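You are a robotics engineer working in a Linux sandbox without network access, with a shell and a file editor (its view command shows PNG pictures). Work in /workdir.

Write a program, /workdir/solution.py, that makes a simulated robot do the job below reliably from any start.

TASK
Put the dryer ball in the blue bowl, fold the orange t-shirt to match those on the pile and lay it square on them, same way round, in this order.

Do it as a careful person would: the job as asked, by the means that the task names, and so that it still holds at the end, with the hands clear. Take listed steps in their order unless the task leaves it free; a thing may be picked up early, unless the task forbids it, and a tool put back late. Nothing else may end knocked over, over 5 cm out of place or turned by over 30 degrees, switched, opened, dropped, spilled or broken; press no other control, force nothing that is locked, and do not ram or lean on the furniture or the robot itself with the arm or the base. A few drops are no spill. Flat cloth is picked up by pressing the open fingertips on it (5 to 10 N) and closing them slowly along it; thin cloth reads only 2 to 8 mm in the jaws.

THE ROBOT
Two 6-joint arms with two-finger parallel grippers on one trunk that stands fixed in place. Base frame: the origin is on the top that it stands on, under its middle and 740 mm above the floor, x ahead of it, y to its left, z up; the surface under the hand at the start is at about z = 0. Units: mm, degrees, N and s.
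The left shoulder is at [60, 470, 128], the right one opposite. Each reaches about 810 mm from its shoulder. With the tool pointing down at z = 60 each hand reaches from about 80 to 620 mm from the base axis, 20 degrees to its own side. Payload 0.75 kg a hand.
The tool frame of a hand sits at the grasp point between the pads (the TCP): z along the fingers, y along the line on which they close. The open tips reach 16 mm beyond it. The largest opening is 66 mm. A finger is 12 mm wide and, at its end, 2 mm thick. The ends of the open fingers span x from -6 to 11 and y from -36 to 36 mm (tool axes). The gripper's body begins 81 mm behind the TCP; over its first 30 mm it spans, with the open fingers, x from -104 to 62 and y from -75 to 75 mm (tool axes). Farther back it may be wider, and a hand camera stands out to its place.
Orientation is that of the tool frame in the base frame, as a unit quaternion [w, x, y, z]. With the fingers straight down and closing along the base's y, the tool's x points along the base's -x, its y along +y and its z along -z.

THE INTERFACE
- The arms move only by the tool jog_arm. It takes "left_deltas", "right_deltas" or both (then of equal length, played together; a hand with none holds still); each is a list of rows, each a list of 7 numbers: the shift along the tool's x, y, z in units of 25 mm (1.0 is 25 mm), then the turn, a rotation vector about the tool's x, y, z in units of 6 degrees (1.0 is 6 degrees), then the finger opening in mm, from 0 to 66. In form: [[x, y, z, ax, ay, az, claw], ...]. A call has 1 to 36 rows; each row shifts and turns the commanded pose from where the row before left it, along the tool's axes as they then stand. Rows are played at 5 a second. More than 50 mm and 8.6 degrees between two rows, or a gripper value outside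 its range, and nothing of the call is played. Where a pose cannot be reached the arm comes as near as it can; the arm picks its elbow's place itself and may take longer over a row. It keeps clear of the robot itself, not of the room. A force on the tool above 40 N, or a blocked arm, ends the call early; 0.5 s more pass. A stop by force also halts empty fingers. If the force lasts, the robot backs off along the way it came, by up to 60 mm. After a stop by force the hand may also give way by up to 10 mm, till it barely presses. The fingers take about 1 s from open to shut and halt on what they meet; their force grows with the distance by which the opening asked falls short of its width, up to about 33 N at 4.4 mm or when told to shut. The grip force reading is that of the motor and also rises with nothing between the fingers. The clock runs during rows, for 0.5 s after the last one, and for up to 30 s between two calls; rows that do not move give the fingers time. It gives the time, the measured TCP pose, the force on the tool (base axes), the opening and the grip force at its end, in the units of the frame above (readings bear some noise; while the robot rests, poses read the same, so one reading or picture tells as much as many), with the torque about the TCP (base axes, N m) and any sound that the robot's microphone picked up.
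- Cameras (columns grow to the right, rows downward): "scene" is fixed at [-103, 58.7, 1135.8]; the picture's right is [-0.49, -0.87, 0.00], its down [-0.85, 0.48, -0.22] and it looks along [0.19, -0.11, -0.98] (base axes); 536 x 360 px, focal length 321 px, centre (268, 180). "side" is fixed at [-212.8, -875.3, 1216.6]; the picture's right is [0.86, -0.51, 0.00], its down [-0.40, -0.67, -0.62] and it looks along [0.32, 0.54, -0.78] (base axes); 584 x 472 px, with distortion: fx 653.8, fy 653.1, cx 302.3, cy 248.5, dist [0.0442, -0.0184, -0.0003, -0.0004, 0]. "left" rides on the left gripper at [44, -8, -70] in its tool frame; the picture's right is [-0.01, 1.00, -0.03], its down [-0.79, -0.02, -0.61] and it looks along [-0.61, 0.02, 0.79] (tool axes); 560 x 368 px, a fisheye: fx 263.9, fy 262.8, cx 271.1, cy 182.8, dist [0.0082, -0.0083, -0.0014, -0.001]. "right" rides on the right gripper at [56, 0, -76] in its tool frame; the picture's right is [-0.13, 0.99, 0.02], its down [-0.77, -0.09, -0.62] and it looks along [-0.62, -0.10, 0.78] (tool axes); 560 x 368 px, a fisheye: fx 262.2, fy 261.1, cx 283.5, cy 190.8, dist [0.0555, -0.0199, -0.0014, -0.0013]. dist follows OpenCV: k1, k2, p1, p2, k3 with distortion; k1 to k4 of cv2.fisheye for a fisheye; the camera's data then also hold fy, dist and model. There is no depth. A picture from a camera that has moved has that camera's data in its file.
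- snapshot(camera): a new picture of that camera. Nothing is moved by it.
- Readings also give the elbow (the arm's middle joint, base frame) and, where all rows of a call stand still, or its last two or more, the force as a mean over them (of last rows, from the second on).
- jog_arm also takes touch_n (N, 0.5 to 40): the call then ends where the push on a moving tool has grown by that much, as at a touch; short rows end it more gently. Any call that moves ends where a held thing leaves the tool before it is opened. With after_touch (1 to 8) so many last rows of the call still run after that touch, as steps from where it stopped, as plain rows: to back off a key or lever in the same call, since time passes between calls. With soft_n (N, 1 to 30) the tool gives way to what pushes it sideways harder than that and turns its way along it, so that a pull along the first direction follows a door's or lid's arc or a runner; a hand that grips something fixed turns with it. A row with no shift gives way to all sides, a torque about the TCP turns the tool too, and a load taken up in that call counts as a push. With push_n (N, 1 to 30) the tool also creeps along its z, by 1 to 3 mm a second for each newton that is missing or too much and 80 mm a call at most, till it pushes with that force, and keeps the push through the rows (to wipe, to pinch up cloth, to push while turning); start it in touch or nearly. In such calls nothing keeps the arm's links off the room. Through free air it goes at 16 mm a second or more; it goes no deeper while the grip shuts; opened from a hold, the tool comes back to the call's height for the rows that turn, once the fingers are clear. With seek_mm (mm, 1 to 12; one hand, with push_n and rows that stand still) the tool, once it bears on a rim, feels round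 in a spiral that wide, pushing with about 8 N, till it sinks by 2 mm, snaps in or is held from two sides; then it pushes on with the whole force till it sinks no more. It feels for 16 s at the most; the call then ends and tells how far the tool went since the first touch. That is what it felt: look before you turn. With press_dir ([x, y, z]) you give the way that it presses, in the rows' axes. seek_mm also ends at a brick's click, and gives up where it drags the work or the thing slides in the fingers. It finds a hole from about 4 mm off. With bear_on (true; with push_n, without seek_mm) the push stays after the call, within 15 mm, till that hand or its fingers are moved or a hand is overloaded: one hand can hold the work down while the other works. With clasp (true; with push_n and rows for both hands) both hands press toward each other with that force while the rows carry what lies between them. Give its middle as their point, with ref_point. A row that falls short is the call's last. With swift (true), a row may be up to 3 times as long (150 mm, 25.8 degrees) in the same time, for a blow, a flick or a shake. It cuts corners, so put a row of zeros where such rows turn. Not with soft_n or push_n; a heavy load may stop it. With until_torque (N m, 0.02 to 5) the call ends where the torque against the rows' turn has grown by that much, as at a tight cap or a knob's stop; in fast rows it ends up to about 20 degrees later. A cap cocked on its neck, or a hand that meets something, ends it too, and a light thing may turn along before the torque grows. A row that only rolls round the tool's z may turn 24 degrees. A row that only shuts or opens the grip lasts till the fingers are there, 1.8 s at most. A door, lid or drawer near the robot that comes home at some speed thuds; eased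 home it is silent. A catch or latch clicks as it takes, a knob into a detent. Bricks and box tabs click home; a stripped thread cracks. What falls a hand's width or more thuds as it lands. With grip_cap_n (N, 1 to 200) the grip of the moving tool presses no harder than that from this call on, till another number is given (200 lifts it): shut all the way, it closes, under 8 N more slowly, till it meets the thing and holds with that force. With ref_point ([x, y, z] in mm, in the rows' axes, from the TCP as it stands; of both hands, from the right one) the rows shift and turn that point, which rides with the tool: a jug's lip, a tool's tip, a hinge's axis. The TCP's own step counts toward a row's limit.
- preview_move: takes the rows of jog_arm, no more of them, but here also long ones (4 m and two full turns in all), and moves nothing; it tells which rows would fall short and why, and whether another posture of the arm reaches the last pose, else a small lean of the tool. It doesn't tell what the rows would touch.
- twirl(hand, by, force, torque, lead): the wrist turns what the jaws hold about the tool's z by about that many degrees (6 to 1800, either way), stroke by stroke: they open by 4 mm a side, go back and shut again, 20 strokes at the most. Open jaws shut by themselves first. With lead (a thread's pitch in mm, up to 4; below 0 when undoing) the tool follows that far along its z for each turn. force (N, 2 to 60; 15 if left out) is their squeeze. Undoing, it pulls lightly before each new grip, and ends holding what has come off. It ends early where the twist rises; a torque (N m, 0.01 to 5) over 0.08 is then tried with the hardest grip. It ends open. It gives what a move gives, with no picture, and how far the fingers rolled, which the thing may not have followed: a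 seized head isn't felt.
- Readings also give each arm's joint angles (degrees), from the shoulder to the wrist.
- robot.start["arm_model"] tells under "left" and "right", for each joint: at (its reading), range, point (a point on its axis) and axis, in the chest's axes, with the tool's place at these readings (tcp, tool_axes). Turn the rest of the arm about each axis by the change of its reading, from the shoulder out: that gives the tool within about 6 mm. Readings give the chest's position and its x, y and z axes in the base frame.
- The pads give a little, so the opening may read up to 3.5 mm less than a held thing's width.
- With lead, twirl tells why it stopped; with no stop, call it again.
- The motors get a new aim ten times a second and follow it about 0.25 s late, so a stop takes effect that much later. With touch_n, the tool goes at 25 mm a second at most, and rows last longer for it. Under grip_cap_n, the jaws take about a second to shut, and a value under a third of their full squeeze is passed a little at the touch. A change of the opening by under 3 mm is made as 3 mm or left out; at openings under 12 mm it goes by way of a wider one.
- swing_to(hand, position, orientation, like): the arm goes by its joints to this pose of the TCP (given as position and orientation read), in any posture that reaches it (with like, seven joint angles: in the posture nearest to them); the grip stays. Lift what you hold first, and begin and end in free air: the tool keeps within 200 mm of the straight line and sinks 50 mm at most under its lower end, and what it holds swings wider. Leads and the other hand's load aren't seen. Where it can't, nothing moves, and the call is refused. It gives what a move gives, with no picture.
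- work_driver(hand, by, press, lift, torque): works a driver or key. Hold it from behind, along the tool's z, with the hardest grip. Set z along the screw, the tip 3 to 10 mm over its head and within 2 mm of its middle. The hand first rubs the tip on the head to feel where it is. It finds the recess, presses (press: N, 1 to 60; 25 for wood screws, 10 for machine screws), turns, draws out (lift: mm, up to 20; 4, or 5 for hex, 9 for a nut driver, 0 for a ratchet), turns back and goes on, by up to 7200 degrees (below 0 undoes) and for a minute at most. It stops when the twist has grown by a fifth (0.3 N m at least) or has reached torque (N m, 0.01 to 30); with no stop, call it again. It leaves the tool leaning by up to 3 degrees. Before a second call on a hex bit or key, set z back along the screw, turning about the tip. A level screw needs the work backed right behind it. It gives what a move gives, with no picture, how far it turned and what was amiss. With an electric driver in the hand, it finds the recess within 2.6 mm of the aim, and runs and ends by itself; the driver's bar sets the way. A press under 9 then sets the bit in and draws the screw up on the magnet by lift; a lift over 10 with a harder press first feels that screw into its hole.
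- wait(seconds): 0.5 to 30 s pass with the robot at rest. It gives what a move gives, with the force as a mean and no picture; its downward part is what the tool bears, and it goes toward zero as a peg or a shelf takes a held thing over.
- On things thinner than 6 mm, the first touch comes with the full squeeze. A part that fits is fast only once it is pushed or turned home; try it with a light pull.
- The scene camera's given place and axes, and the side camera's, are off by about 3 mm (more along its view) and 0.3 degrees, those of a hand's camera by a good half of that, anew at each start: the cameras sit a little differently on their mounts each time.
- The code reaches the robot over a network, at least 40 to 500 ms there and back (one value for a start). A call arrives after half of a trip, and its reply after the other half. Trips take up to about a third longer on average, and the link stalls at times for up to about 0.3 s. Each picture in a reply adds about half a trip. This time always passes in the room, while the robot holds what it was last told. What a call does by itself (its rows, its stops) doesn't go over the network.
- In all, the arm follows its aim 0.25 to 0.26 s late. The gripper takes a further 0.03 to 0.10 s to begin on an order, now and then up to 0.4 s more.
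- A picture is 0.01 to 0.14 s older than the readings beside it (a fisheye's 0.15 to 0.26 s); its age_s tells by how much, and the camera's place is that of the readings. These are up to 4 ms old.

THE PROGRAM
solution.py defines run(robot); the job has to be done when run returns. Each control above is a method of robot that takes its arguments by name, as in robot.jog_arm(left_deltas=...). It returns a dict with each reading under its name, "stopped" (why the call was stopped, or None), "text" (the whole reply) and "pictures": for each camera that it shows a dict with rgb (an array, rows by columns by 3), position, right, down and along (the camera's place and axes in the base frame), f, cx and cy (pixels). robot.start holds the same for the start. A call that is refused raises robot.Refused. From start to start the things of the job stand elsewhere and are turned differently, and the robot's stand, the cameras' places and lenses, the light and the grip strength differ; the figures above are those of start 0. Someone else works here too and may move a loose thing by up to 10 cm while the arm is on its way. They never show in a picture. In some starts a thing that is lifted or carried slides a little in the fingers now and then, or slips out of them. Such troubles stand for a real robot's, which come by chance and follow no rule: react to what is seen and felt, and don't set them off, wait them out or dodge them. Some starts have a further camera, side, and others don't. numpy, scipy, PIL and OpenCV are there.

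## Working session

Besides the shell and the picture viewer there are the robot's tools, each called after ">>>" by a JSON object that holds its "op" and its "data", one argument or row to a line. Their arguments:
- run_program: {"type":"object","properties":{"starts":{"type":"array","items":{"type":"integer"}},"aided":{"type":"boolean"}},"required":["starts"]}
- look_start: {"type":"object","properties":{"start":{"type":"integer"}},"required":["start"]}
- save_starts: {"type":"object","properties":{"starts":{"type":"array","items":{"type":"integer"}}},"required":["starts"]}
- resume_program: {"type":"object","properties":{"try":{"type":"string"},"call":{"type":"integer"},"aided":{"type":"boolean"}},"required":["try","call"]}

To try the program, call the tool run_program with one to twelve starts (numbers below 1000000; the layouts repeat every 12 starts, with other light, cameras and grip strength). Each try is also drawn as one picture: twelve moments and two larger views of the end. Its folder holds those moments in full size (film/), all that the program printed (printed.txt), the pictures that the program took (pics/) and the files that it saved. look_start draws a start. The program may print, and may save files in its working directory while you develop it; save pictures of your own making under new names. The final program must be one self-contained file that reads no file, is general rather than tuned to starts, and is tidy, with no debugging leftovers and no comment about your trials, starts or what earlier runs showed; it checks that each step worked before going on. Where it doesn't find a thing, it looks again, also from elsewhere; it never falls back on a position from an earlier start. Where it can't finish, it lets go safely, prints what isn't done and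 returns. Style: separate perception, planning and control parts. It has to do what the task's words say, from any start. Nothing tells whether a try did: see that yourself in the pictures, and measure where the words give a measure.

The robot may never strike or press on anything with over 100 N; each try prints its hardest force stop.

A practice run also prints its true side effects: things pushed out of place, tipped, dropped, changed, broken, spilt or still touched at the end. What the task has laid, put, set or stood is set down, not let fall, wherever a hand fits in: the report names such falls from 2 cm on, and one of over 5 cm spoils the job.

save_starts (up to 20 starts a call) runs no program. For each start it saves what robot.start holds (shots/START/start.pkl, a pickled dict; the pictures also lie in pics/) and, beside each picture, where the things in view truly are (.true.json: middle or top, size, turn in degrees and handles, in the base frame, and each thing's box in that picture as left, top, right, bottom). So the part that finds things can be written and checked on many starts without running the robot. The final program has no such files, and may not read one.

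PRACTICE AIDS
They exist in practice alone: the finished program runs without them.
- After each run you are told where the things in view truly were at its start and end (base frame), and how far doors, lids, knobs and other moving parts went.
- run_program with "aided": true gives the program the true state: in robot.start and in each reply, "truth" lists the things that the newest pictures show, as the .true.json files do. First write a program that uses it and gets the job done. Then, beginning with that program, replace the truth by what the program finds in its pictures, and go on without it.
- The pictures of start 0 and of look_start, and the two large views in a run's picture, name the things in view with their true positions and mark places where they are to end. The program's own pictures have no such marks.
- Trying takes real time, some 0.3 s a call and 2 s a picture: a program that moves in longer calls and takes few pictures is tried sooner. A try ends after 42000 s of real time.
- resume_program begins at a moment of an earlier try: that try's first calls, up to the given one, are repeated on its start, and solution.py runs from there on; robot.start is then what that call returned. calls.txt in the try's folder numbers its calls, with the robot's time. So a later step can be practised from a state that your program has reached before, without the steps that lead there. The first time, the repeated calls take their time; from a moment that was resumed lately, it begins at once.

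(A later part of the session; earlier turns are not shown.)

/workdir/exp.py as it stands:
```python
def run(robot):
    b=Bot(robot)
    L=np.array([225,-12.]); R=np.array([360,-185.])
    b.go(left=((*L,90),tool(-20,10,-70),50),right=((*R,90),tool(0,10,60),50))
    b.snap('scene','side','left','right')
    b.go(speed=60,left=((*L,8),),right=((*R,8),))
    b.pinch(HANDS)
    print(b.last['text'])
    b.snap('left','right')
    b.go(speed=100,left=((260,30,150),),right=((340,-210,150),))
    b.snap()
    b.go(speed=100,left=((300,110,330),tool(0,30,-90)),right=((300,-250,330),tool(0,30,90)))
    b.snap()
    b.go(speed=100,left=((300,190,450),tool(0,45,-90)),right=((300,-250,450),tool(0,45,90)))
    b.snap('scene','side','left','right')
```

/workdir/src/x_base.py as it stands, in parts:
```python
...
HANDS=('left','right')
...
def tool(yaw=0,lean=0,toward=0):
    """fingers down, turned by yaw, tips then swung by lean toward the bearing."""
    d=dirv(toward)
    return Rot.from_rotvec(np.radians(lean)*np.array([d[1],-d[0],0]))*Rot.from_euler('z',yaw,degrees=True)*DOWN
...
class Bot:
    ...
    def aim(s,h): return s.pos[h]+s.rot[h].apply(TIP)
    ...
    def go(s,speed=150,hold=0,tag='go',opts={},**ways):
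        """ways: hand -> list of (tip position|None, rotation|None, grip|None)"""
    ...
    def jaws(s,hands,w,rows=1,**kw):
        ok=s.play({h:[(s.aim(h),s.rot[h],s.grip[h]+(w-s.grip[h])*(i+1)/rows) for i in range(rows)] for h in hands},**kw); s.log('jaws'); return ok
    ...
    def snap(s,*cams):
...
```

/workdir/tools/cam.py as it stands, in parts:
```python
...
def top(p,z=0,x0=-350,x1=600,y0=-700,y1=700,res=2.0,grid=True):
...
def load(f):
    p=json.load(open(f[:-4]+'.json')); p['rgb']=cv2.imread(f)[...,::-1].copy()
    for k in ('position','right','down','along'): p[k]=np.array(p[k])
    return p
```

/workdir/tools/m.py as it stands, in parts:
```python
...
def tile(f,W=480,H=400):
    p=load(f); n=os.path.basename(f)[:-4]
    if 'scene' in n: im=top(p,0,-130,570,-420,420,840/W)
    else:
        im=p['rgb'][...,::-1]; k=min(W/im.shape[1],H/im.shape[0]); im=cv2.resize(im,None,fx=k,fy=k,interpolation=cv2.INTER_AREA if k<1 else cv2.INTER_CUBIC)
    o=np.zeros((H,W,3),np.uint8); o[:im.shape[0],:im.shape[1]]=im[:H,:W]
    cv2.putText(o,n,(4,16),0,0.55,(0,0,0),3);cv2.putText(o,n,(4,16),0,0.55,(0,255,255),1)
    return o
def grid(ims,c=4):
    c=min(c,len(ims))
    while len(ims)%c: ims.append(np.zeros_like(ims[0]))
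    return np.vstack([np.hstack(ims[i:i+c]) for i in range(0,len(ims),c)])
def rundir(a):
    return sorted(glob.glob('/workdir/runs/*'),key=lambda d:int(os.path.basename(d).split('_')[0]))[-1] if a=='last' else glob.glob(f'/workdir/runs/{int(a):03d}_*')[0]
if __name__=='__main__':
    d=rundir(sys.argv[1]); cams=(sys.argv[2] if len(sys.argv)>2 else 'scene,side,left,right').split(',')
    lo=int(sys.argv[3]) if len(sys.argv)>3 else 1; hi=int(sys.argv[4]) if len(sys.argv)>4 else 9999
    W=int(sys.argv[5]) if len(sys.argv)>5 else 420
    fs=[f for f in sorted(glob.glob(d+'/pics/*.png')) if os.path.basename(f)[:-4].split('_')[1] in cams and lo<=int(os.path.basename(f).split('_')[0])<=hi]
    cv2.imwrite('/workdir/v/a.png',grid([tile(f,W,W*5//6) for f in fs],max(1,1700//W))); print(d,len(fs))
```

View /workdir/v/a.png

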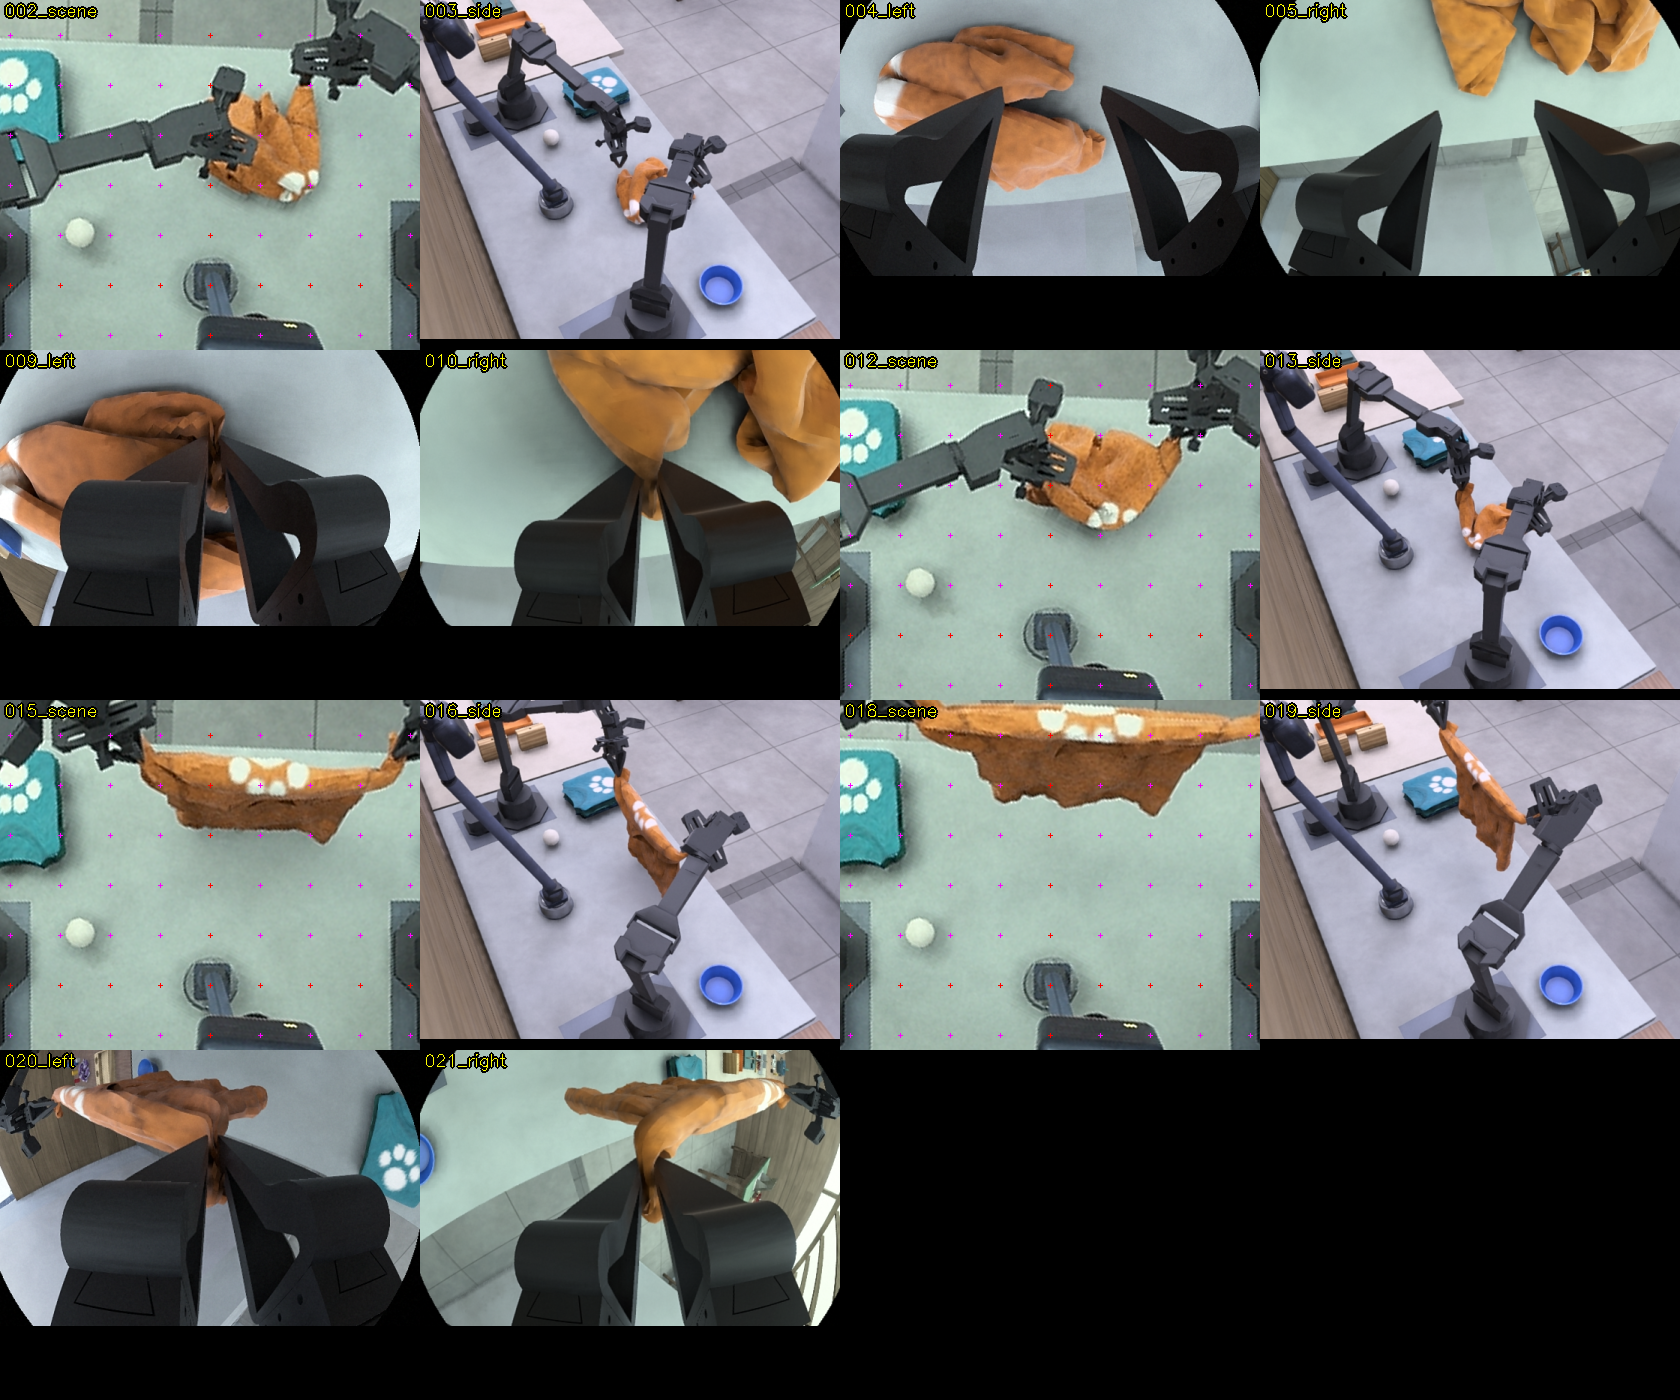

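```bash
cd /workdir
cd tools; python3 -c "
from cam import *
import glob
def zoom(p,x0,x1,y0,y1,z=10,res=0.4):
    im=top(p,z,x0,x1,y0,y1,res,False)
    for x in range(-400,700,50):
        cv2.putText(im,str(x),(2,int((x1-x)/res)),0,0.45,(0,0,0),1)
        for y in range(-700,701,50):
            cv2.drawMarker(im,(int((y1-y)/res),int((x1-x)/res)),(255,0,0),cv2.MARKER_CROSS,5)
            cv2.putText(im,str(y),(int((y1-y)/res),12),0,0.45,(0,0,0),1)
    return im
a=zoom(load('../runs/002_start0/pics/007_scene.png'),120,440,-260,60)
b=zoom(load('../runs/002_start0/pics/010_right.png'),120,440,-260,60)
c=cv2.resize(cv2.imread('../runs/003_start0/pics/004_left.png')[:270,40:400],(800,600),interpolation=cv2.INTER_CUBIC)
d=cv2.resize(cv2.imread('../runs/003_start0/pics/019_side.png')[20:260,180:500],(800,600),interpolation=cv2.INTER_CUBIC)
cv2.imwrite('../v/a.png',np.vstack([np.hstack([a,b]),np.hstack([c,d])]))
"
```

```text
(no output)
```

View /workdir/v/a.png

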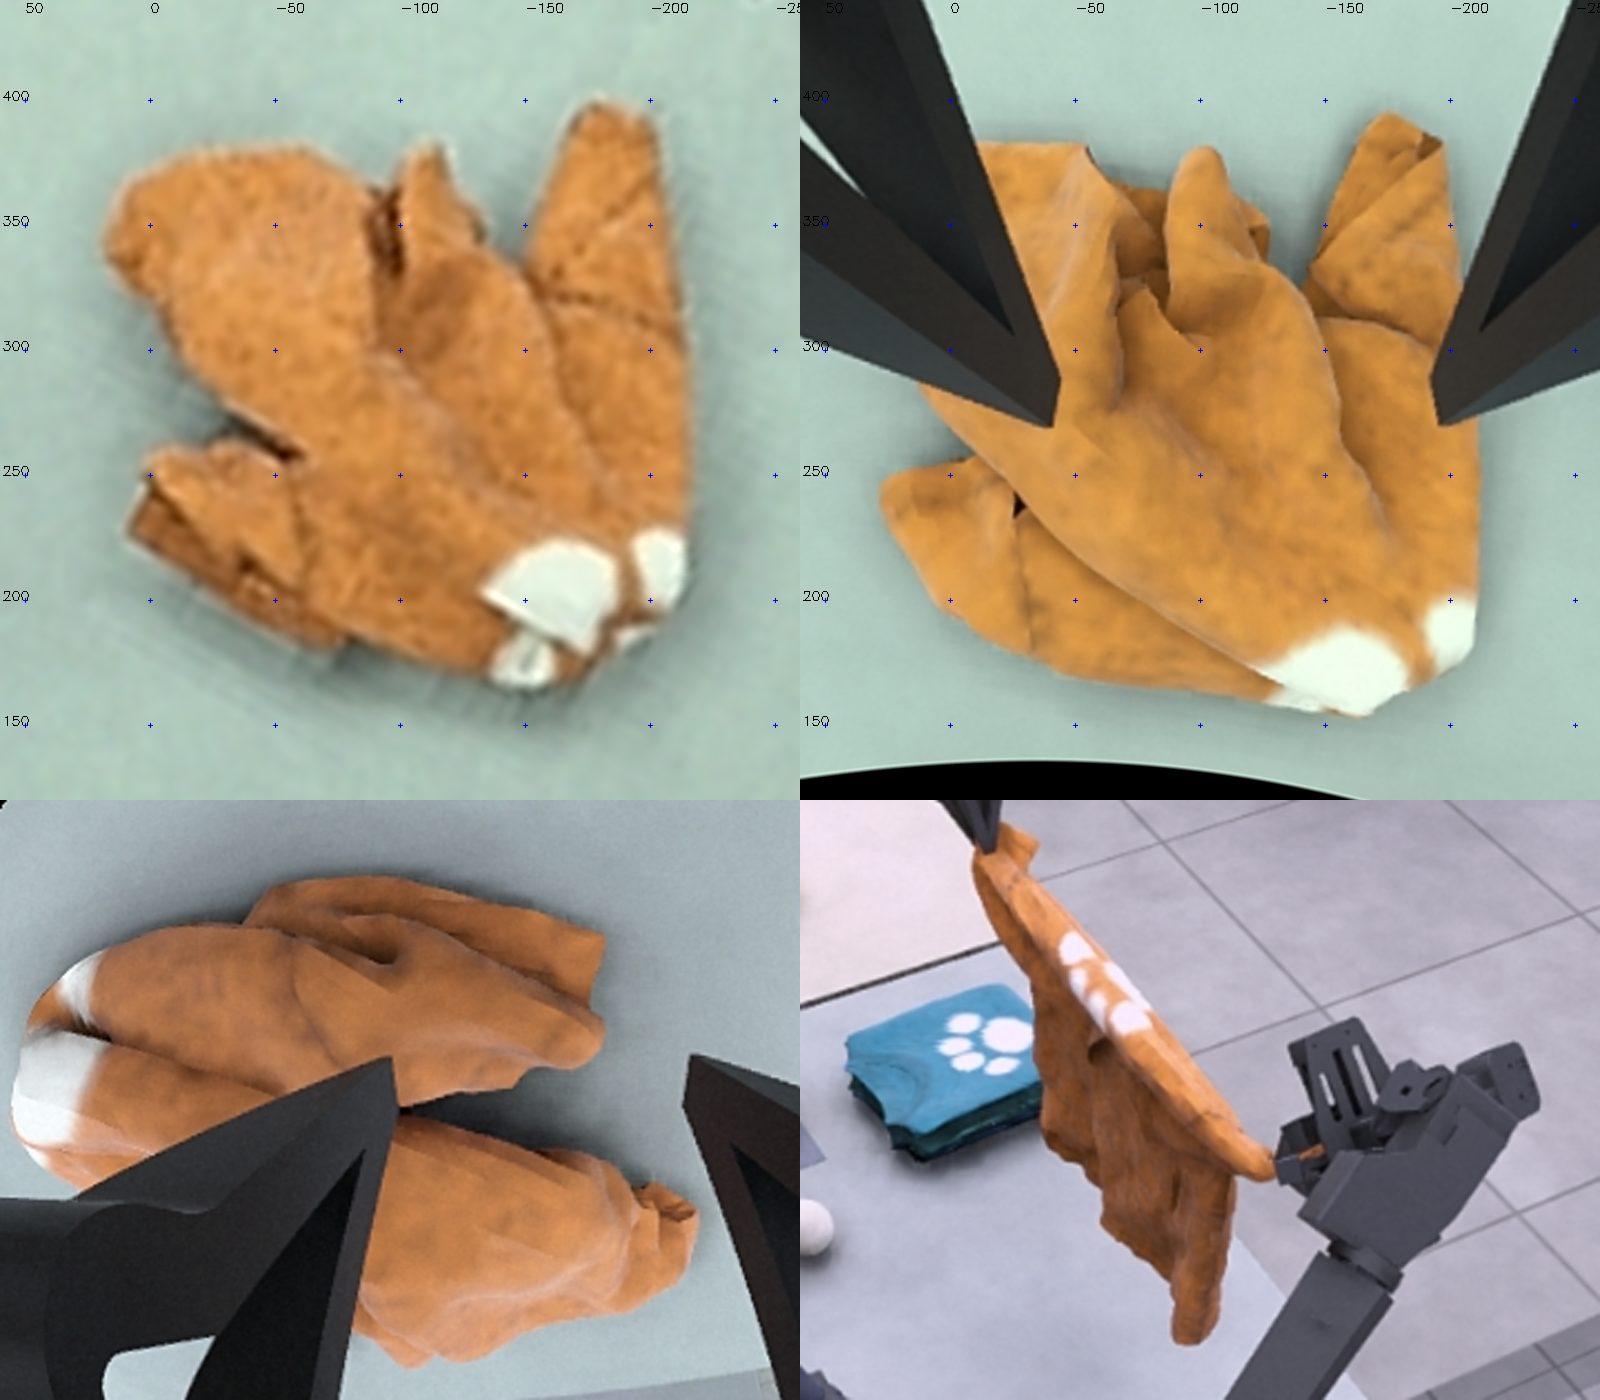

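```bash
cd /workdir; cat > exp.py <<'EOF'
import os
def run(robot):
    v=int(os.getcwd().split('start')[-1])//12
    print('T0',time.time()%10000)
    b=Bot(robot)
    if v<2: L=np.array([225,-12.]); R=np.array([360,-183.]); W=425
    else: L=np.array([228,-50.]); R=np.array([325,-172.]); W=350
    b.go(speed=230,left=((*L,70),tool(-20,10,-70),50),right=((*R,70),tool(90,10,60) if 0 else tool(0,10,60),50))
    if v%2: b.go(speed=230,left=(None,tool(-110,10,-70)))
    b.go(speed=100,left=((*L,-12),),right=((*R,-8),))
    b.jaws(HANDS,0,5)
    cy=-60
    tl,tr=tool(-110 if v%2 else -20,30,-90),tool(0,30,90)
    if v in(0,3):
        b.go(speed=[150,230,230,200,200,100],left=[((260,30,150),),((330,cy+W/2,350),tl),((470,cy+W/2,330),),((400,cy+W/2,180),),((220,cy+W/2,70),),((250,cy+W/2,20),)],
            right=[((340,-210,150),),((330,cy-W/2,350),tr),((470,cy-W/2,330),),((400,cy-W/2,180),),((220,cy-W/2,70),),((250,cy-W/2,20),)])
    else:
        b.go(speed=[150,230,230,200,200,100],left=[((260,30,150),),((250,cy+W/2,350),tl),((110,cy+W/2,330),),((170,cy+W/2,180),),((370,cy+W/2,70),),((380,cy+W/2,20),)],
            right=[((340,-210,150),),((250,cy-W/2,350),tr),((110,cy-W/2,330),),((170,cy-W/2,180),),((370,cy-W/2,70),),((380,cy-W/2,20),)])
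    b.snap()
    b.jaws(HANDS,40,2)
    b.go(speed=230,left=[(b.aim('left')+[0,30,80],),((300,380,250),)],right=[(b.aim('right')+[0,-30,80],),((300,-420,250),)])
    b.snap()
    print('T1',time.time()%10000)
EOF
./mk
cat > tools/mm.py <<'EOF'
"""mm.py first last [cams] [lo] [hi] [W]: one row a run"""
from m import *
cams=(sys.argv[3] if len(sys.argv)>3 else 'scene,side,left,right').split(',')
lo=int(sys.argv[4]) if len(sys.argv)>4 else 1; hi=int(sys.argv[5]) if len(sys.argv)>5 else 9999
W=int(sys.argv[6]) if len(sys.argv)>6 else 420
rows=[]
for a in range(int(sys.argv[1]),int(sys.argv[2])+1):
    d=rundir(a)
    fs=[f for f in sorted(glob.glob(d+'/pics/*.png')) if os.path.basename(f)[:-4].split('_')[1] in cams and max(lo,1)<=int(os.path.basename(f).split('_')[0])<=hi]
    if lo<0: fs=fs[lo:]
    r=[tile(f,W,W*5//6) for f in fs]
    for t in r: cv2.putText(t,os.path.basename(d),(4,34),0,0.5,(0,0,255),1)
    rows.append(r)
n=max(map(len,rows)); c=max(1,1700//W)
if n<=c: c=c//n*n
ims=[]
for r in rows: ims+=r+[np.zeros((W*5//6,W,3),np.uint8)]*((n-len(r)) if n<=c else (-len(r))%c)
cv2.imwrite('/workdir/v/a.png',grid(ims,c))
EOF
```

```text
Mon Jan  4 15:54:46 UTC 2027
```

>>> {"op": "run_program", "data": {
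  "starts": [0,12,24,36],
  "aided": true
}}

```text
start 0: the program ran to its end; ended at 17 s after 10 calls; force stops 1, the hardest at 46 N; side effects: none; picture: runs/004_start0/film.png
truly, at the start (base frame, mm): dryer ball middle [100.0, 258.0, 27.0], turned 71.0 degrees; blue bowl top [272.0, -494.0, 3.0], turned 97.0 degrees; orange t-shirt middle [270.0, -110.0, 20.0], its own corners (two of the hem, then the upper outer ends) [[311.0, -109.0, 2.0], [319.0, -85.0, 1.0], [238.0, -19.0, 1.0], [392.0, -172.0, 1.0]], the middle of its top edge [281.0, -158.0, 1.0], 28% lying open; enamel bowl middle [272.0, -494.0, 19.0], turned 97.0 degrees; folded t-shirt middle [336.0, 383.0, 51.0], turned 91.0 degrees; folded t-shirt middle [328.0, 375.0, 30.0], turned 92.0 degrees; folded t-shirt middle [334.0, 384.0, 10.0], turned 89.0 degrees
truly, at the end (base frame, mm): dryer ball middle [100.0, 258.0, 27.0], turned 71.0 degrees; blue bowl top [272.0, -494.0, 3.0], turned 97.0 degrees; orange t-shirt middle [275.0, -100.0, 11.0], its own corners (two of the hem, then the upper outer ends) [[436.0, -237.0, 1.0], [418.0, 73.0, 1.0], [233.0, 102.0, 3.0], [264.0, -306.0, 5.0]], the middle of its top edge [246.0, -109.0, 1.0], 59% lying open; folded t-shirt middle [336.0, 383.0, 51.0], turned 91.0 degrees; folded t-shirt middle [328.0, 375.0, 30.0], turned 92.0 degrees; enamel bowl middle [272.0, -494.0, 19.0], turned 97.0 degrees; folded t-shirt middle [334.0, 384.0, 10.0], turned 89.0 degrees
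T0 8108.785190343857
[1 2s/1] go | l [222.6 -11.7  62.1] e[-2.4  0.3 -7.9] F[  4. -12.  -1.] w50.2 g0.0 | r [ 362.4 -185.2   75.3] e[ 2.4 -2.2  5.3] F[1. 1. 4.] w50.5 g0.0 
[2 3s/12] go | l [225.2 -15.8   3.3] e[ 0.2 -3.8 15.3] F[-1.  4. 18.] w51.0 g2.5 | r [ 363.6 -183.     5.6] e[ 3.6  0.  13.6] F[-7. -5. 28.] w51.3 g2.9 
   !! ['stops so far: 1, the hardest at 46 N', 'stopped in row 2 (right hand): the force on the tool passed its limit at 46 N (the readings are from after the stop); the commanded pose is now the measured one']
[3 5s/33] jaws | l [227.2 -15.7   2.4] e[0. 0. 0.] F[ 1. -2.  3.] w29.4 g0.6 | r [ 365.4 -191.3    4.4] e[0. 0. 0.] F[-1. -2.  2.] w29.2 g1.1 stopped in row 2 (right hand): the force on the tool passed its limit at 46 N (the readings are from after the stop); the commanded pose is now the measured one
   !! ['stops so far: 1, the hardest at 46 N']
[4 12s/157] go | l [245.9 149.   27.1] e[-4.1 -3.5  7.1] F[-2. -1.  2.] w3.2 g33.1 | r [ 245.7 -269.1   24. ] e[-4.3  3.4  4. ] F[-3.  2.  2.] w4.6 g33.4 
   shirt 6 [[414, -228, 1], [435, 69, 1], [258, 147, 14], [265, -264, 18]] neck [256.0, -77.0, 1.0] open 0.54 top 50.0
   !! ['stops so far: 1, the hardest at 46 N']
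[7 14s/191] jaws | l [251.  152.6  25.6] e[1.  0.1 5.6] F[-0.  1.  2.] w40.2 g0.2 | r [ 247.2 -271.3   22.7] e[-2.8  1.2  2.7] F[-3. -1.  2.] w39.7 g0.0 
   !! ['stops so far: 1, the hardest at 46 N']
[8 16s/206] go | l [296.  381.3 247.4] e[-4.   1.3 -2.6] F[-4. -1. -3.] w40.2 g0.2 | r [ 293.5 -419.1  247.6] e[-6.5  0.9 -2.4] F[-5.  2. -4.] w39.7 g0.0 
   shirt 10 [[436, -237, 1], [418, 73, 1], [233, 102, 3], [264, -306, 5]] neck [246.0, -109.0, 1.0] open 0.59 top 42.0
T1 8316.143909454346

start 12: the program ran to its end; ended at 24 s after 11 calls; force stops 1, the hardest at 49 N; side effects: none; picture: runs/004_start12/film.png
truly, at the start (base frame, mm): dryer ball middle [100.0, 258.0, 27.0], turned 71.0 degrees; blue bowl top [272.0, -494.0, 3.0], turned 97.0 degrees; orange t-shirt middle [270.0, -110.0, 20.0], its own corners (two of the hem, then the upper outer ends) [[311.0, -109.0, 2.0], [319.0, -85.0, 1.0], [238.0, -19.0, 1.0], [392.0, -172.0, 1.0]], the middle of its top edge [281.0, -158.0, 1.0], 28% lying open; enamel bowl middle [272.0, -494.0, 19.0], turned 97.0 degrees; folded t-shirt middle [336.0, 383.0, 51.0], turned 91.0 degrees; folded t-shirt middle [328.0, 375.0, 30.0], turned 92.0 degrees; folded t-shirt middle [334.0, 384.0, 10.0], turned 89.0 degrees
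truly, at the end (base frame, mm): dryer ball middle [100.0, 258.0, 27.0], turned 71.0 degrees; blue bowl top [272.0, -494.0, 3.0], turned 97.0 degrees; orange t-shirt middle [337.0, -68.0, 6.0], its own corners (two of the hem, then the upper outer ends) [[155.0, -221.0, 4.0], [165.0, 59.0, 9.0], [386.0, 155.0, 9.0], [390.0, -305.0, 3.0]], the middle of its top edge [310.0, -71.0, 5.0], 65% lying open; folded t-shirt middle [336.0, 383.0, 51.0], turned 91.0 degrees; folded t-shirt middle [328.0, 375.0, 30.0], turned 92.0 degrees; folded t-shirt middle [334.0, 384.0, 10.0], turned 89.0 degrees; enamel bowl middle [272.0, -494.0, 19.0], turned 97.0 degrees
T0 8108.7835483551025
[1 2s/2] go | l [225.1 -11.6  61.2] e[ 0.1  0.4 -8.8] F[  4. -12.  -1.] w49.1 g0.1 | r [ 357.7 -188.1   71.3] e[-2.3 -5.1  1.3] F[-3. -4.  1.] w49.1 g0.1 
[2 5s/4] go | l [224.8 -10.6  61.5] e[-0.2  1.4 -8.5] F[ 3. -6. -3.] w49.1 g0.1 | r [ 357.7 -188.1   71.3] e[-2.3 -5.1  1.3] F[-4. -4.  1.] w49.1 g0.1 
[3 7s/11] go | l [226.7 -14.    3. ] e[ 1.7 -2.  15. ] F[-1.  5. 19.] w49.7 g2.8 | r [ 362.3 -183.7    5.5] e[ 2.3 -0.7 13.5] F[-6. -6. 28.] w49.9 g2.4 
   !! ['stops so far: 1, the hardest at 49 N', 'stopped in row 2 (right hand): the force on the tool passed its limit at 49 N (the readings are from after the stop); the commanded pose is now the measured one']
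[4 8s/26] jaws | l [218.5 -12.7   1.8] e[0. 0. 0.] F[0. 0. 1.] w28.4 g0.6 | r [ 363.3 -195.     4. ] e[0. 0. 0.] F[-1. -2.  4.] w26.6 g1.7 stopped in row 2 (right hand): the force on the tool passed its limit at 49 N (the readings are from after the stop); the commanded pose is now the measured one
   !! ['stops so far: 1, the hardest at 49 N']
[5 15s/136] go | l [375.3 147.8  22.6] e[-4.7 -4.7  2.6] F[-4.  1.  2.] w4.2 g32.7 | r [ 379.4 -268.8   24.3] e[-0.6  3.7  4.3] F[0. 1. 4.] w4.4 g26.7 
   shirt 7 [[150, -215, 6], [167, 59, 12], [372, 143, 21], [402, -256, 9]] neck [311.0, -76.0, 5.0] open 0.52 top 52.0
   !! ['stops so far: 1, the hardest at 49 N']
[8 21s/208] jaws | l [378.4 149.6  22.1] e[-1.6 -2.9  2.1] F[-3.  2.  1.] w40.3 g0.1 | r [ 381.4 -270.2   23.7] e[1.4 2.3 3.7] F[ 0. -0.  4.] w39.6 g0.0 
   !! ['stops so far: 1, the hardest at 49 N']
[9 23s/219] go | l [301.6 378.6 244.1] e[ 1.6 -1.4 -5.9] F[ 1.  0. -4.] w40.3 g0.0 | r [ 298.7 -416.7  245.5] e[-1.3  3.3 -4.5] F[ 1.  1. -4.] w39.6 g0.1 
   shirt 11 [[155, -221, 4], [165, 59, 9], [386, 155, 9], [390, -305, 3]] neck [310.0, -71.0, 5.0] open 0.65 top 26.0
T1 8328.907776594162

start 24: the program ran to its end; ended at 23 s after 10 calls; force stops 0; side effects: none; picture: runs/004_start24/film.png
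truly, at the start (base frame, mm): dryer ball middle [100.0, 258.0, 27.0], turned 71.0 degrees; blue bowl top [272.0, -494.0, 3.0], turned 97.0 degrees; orange t-shirt middle [270.0, -110.0, 20.0], its own corners (two of the hem, then the upper outer ends) [[311.0, -109.0, 2.0], [319.0, -85.0, 1.0], [238.0, -19.0, 1.0], [392.0, -172.0, 1.0]], the middle of its top edge [281.0, -158.0, 1.0], 28% lying open; enamel bowl middle [272.0, -494.0, 19.0], turned 97.0 degrees; folded t-shirt middle [336.0, 383.0, 51.0], turned 91.0 degrees; folded t-shirt middle [328.0, 375.0, 30.0], turned 92.0 degrees; folded t-shirt middle [334.0, 384.0, 10.0], turned 89.0 degrees
truly, at the end (base frame, mm): dryer ball middle [100.0, 258.0, 27.0], turned 71.0 degrees; blue bowl top [272.0, -494.0, 3.0], turned 97.0 degrees; orange t-shirt middle [332.0, -51.0, 11.0], its own corners (two of the hem, then the upper outer ends) [[178.0, -169.0, 13.0], [209.0, 100.0, 2.0], [360.0, 137.0, 2.0], [421.0, -236.0, 13.0]], the middle of its top edge [310.0, -69.0, 5.0], 51% lying open; folded t-shirt middle [336.0, 383.0, 51.0], turned 91.0 degrees; folded t-shirt middle [328.0, 375.0, 30.0], turned 92.0 degrees; folded t-shirt middle [334.0, 384.0, 10.0], turned 89.0 degrees; enamel bowl middle [272.0, -494.0, 19.0], turned 97.0 degrees
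T0 8109.418648719788
[1 2s/1] go | l [227.1 -49.9  70.9] e[-0.9  0.1  0.9] F[ 2. -7.  2.] w50.1 g0.0 | r [ 328.4 -173.6   74.2] e[ 3.4 -1.6  4.2] F[1. 2. 4.] w50.1 g0.2 
[2 3s/12] go | l [230.4 -56.3   6.5] e[ 2.4 -6.3 18.5] F[-0. -1. 16.] w50.1 g0.0 | r [ 334.1 -167.3    9. ] e[ 9.1  4.7 17. ] F[-2. -2. 24.] w50.1 g0.0 
[3 11s/176] jaws | l [229.8 -58.1   6.6] e[ 1.8 -8.1 18.6] F[-1.  5. 11.] w6.2 g12.0 | r [ 336.8 -169.1    6.7] e[11.8  2.9 14.7] F[ 0. -1. 18.] w5.6 g24.7 
[4 18s/293] go | l [375.7 108.   27.6] e[-4.3 -7.   7.6] F[-0. -3.  2.] w4.8 g24.7 | r [ 378.8 -226.4   26.6] e[-1.2  8.6  6.6] F[2. 4. 4.] w5.6 g25.3 
   shirt 6 [[181, -166, 14], [204, 101, 2], [361, 137, 3], [428, -217, 6]] neck [312.0, -63.0, 5.0] open 0.48 top 44.0
[7 20s/320] jaws | l [381.7 113.4  25.8] e[ 1.7 -1.6  5.8] F[ 1. -1.  4.] w39.8 g0.0 | r [ 381.5 -233.1   23.5] e[1.5 1.9 3.5] F[-1. -0.  2.] w40.6 g0.1 
[8 22s/334] go | l [301.6 380.2 243.4] e[ 1.6  0.2 -6.6] F[ 1.  1. -4.] w39.8 g0.0 | r [ 298.7 -418.2  246.4] e[-1.3  1.8 -3.6] F[ 1.  1. -4.] w40.6 g0.2 
   shirt 10 [[178, -169, 13], [209, 100, 2], [360, 137, 2], [421, -236, 13]] neck [310.0, -69.0, 5.0] open 0.51 top 39.0
T1 8444.371145963669

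start 36: the program ran to its end; ended at 18 s after 11 calls; force stops 0; side effects: none; picture: runs/004_start36/film.png
truly, at the start (base frame, mm): dryer ball middle [100.0, 258.0, 27.0], turned 71.0 degrees; blue bowl top [272.0, -494.0, 3.0], turned 97.0 degrees; orange t-shirt middle [270.0, -110.0, 20.0], its own corners (two of the hem, then the upper outer ends) [[311.0, -109.0, 2.0], [319.0, -85.0, 1.0], [238.0, -19.0, 1.0], [392.0, -172.0, 1.0]], the middle of its top edge [281.0, -158.0, 1.0], 28% lying open; enamel bowl middle [272.0, -494.0, 19.0], turned 97.0 degrees; folded t-shirt middle [336.0, 383.0, 51.0], turned 91.0 degrees; folded t-shirt middle [328.0, 375.0, 30.0], turned 92.0 degrees; folded t-shirt middle [334.0, 384.0, 10.0], turned 89.0 degrees
truly, at the end (base frame, mm): dryer ball middle [100.0, 258.0, 27.0], turned 71.0 degrees; blue bowl top [272.0, -494.0, 3.0], turned 97.0 degrees; orange t-shirt middle [462.0, -88.0, 15.0], its own corners (two of the hem, then the upper outer ends) [[421.0, -204.0, 1.0], [432.0, 46.0, 1.0], [453.0, 108.0, 1.0], [485.0, -244.0, -79.0]], the middle of its top edge [420.0, -120.0, 11.0], 26% lying open; folded t-shirt middle [336.0, 383.0, 51.0], turned 91.0 degrees; folded t-shirt middle [328.0, 375.0, 30.0], turned 92.0 degrees; folded t-shirt middle [334.0, 384.0, 10.0], turned 89.0 degrees
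T0 8108.837972640991
[1 2s/2] go | l [228.2 -50.8  71.1] e[ 0.2 -0.8  1.1] F[ 2. -5.  2.] w48.9 g0.1 | r [ 326.9 -173.    72.7] e[ 1.9 -1.   2.7] F[-1. -2.  2.] w48.9 g0.0 
[2 5s/4] go | l [228.8 -50.5  69.2] e[ 0.8 -0.5 -0.8] F[ 2. -7.  2.] w48.9 g0.2 | r [ 326.9 -173.1   72.7] e[ 1.9 -1.1  2.7] F[-1. -2.  2.] w48.9 g0.0 
[3 7s/18] go | l [230.6 -56.2   7.5] e[ 2.6 -6.2 19.5] F[ 0. -2. 17.] w48.9 g0.0 | r [ 332.  -166.9    8.8] e[ 7.   5.1 16.8] F[-3. -3. 25.] w49.1 g0.1 
[4 10s/79] jaws | l [226.5 -58.    4.6] e[-1.5 -8.  16.6] F[-2.  4. 12.] w3.9 g24.5 | r [ 335.3 -167.5    6.6] e[10.3  4.5 14.6] F[ 3. -0. 22.] w6.2 g13.4 
   !! ['left hand out of reach, approached as far as the arm can: row 16 (row 16: the arm is stretched; short by 18.0 mm and 0.0 degrees)']
[5 14s/151] go | l [446.6 109.4 329. ] e[196.6  -5.6 309. ] F[ 0. -3. -2.] w3.6 g24.1 | r [ 465.9 -226.6  330.5] e[215.9   8.4 310.5] F[-13.  -1. -11.] w6.0 g12.6 
   shirt 7 [[451, -188, 98], [463, 92, 131], [465, 143, 251], [520, -216, 305]] neck [454.0, -77.0, 239.0] open 0.14 top 347.0
[8 16s/182] jaws | l [454.8 116.5 327.5] e[204.8   1.5 307.5] F[ 2. -1. -2.] w39.8 g0.0 | r [ 471.3 -235.4  330.8] e[221.3  -0.4 310.8] F[-5. -2. -4.] w40.0 g0.0 
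   !! ['left hand out of reach, approached as far as the arm can: row 1 (row 1: the arm is stretched; short by 40.0 mm and 0.0 degrees)']
[9 17s/189] go | l [454.8 116.1 325.6] e[ 154.8 -263.9   75.6] F[ 2. -2. -3.] w39.8 g0.0 | r [ 470.7 -250.   368.9] e[170.7 170.  118.9] F[-9. -2. -6.] w40.0 g0.0 
   shirt 11 [[421, -204, 1], [432, 46, 1], [453, 108, 1], [486, -244, -79]] neck [420.0, -120.0, 11.0] open 0.26 top 58.0
T1 8302.52976179123
```

```bash
cd /workdir; ls runs; python3 tools/mm.py 4 7
```

```text
002_start0
003_start0
004_start0
004_start12
004_start24
004_start36Traceback (most recent call last):
  File "/workdir/tools/mm.py", line 8, in <module>
    d=rundir(a)
  File "/workdir/tools/m.py", line 18, in rundir
    return sorted(glob.glob('/workdir/runs/*'),key=lambda d:int(os.path.basename(d).split('_')[0]))[-1] if a=='last' else glob.glob(f'/workdir/runs/{int(a):03d}_*')[0]
                                                                                                                          ~~~~~~~~~~~~~~~~~~~~~~~~~~~~~~~~~~~~~~~~~~^^^
IndexError: list index out of range
```

View /workdir/v/a.png

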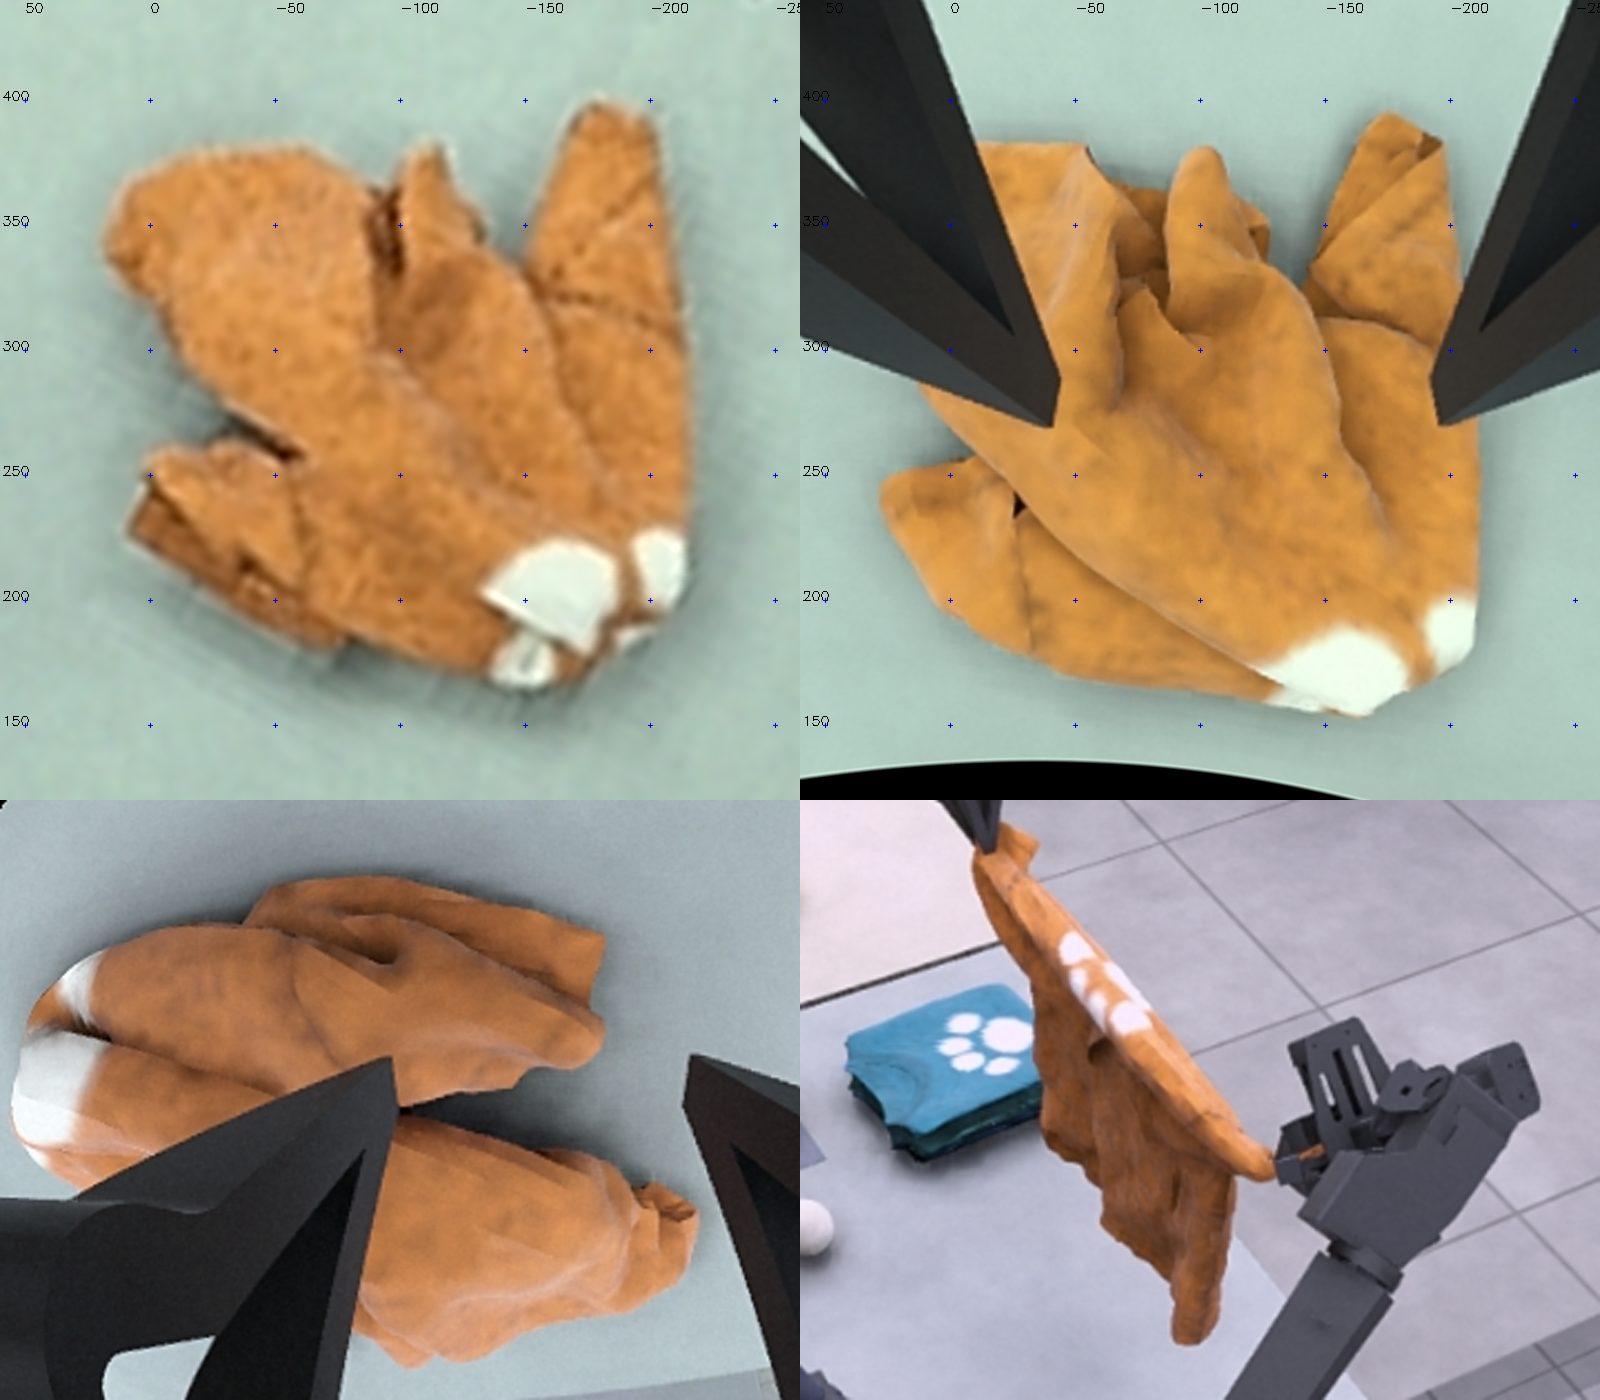

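```bash
cd /workdir; cat > tools/mm.py <<'EOF'
"""mm.py run[:s1,s2] [cams] [slice a:b of pictures] [W]: pictures of every start of a run"""
from m import *
def dirs(spec):
    a,_,ss=spec.partition(':')
    n=max(int(os.path.basename(d).split('_')[0]) for d in glob.glob('/workdir/runs/*')) if a=='last' else int(a)
    ds=sorted(glob.glob(f'/workdir/runs/{n:03d}_*'),key=lambda d:int(d.split('start')[-1].split('_')[0]))
    return [d for d in ds if not ss or d.split('start')[-1] in ss.split(',')]
if __name__=='__main__':
    cams=(sys.argv[2] if len(sys.argv)>2 else 'scene,side,left,right').split(',')
    sl=sys.argv[3] if len(sys.argv)>3 else ':'
    W=int(sys.argv[4]) if len(sys.argv)>4 else 420
    rows=[]
    for d in dirs(sys.argv[1]):
        fs=[f for f in sorted(glob.glob(d+'/pics/*.png')) if os.path.basename(f)[:-4].split('_')[1] in cams and not os.path.basename(f).startswith('000')]
        fs=eval(f'fs[{sl}]') if ':' in sl else [fs[int(i)] for i in sl.split(',') if -len(fs)<=int(i)<len(fs)]
        r=[tile(f,W,W*5//6) for f in fs]
        for t in r: cv2.putText(t,'s'+d.split('start')[-1],(4,34),0,0.55,(0,0,255),2)
        rows.append(r)
    n=max(map(len,rows)); c=max(1,1700//W)
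    if n<=c: c=c//n*n
    ims=[]
    for r in rows: ims+=r+[np.zeros((W*5//6,W,3),np.uint8)]*((n-len(r)) if n<=c else (-len(r))%c)
    cv2.imwrite('/workdir/v/a.png',grid(ims,c))
EOF
python3 tools/mm.py 4
```

```text
(no output)
```

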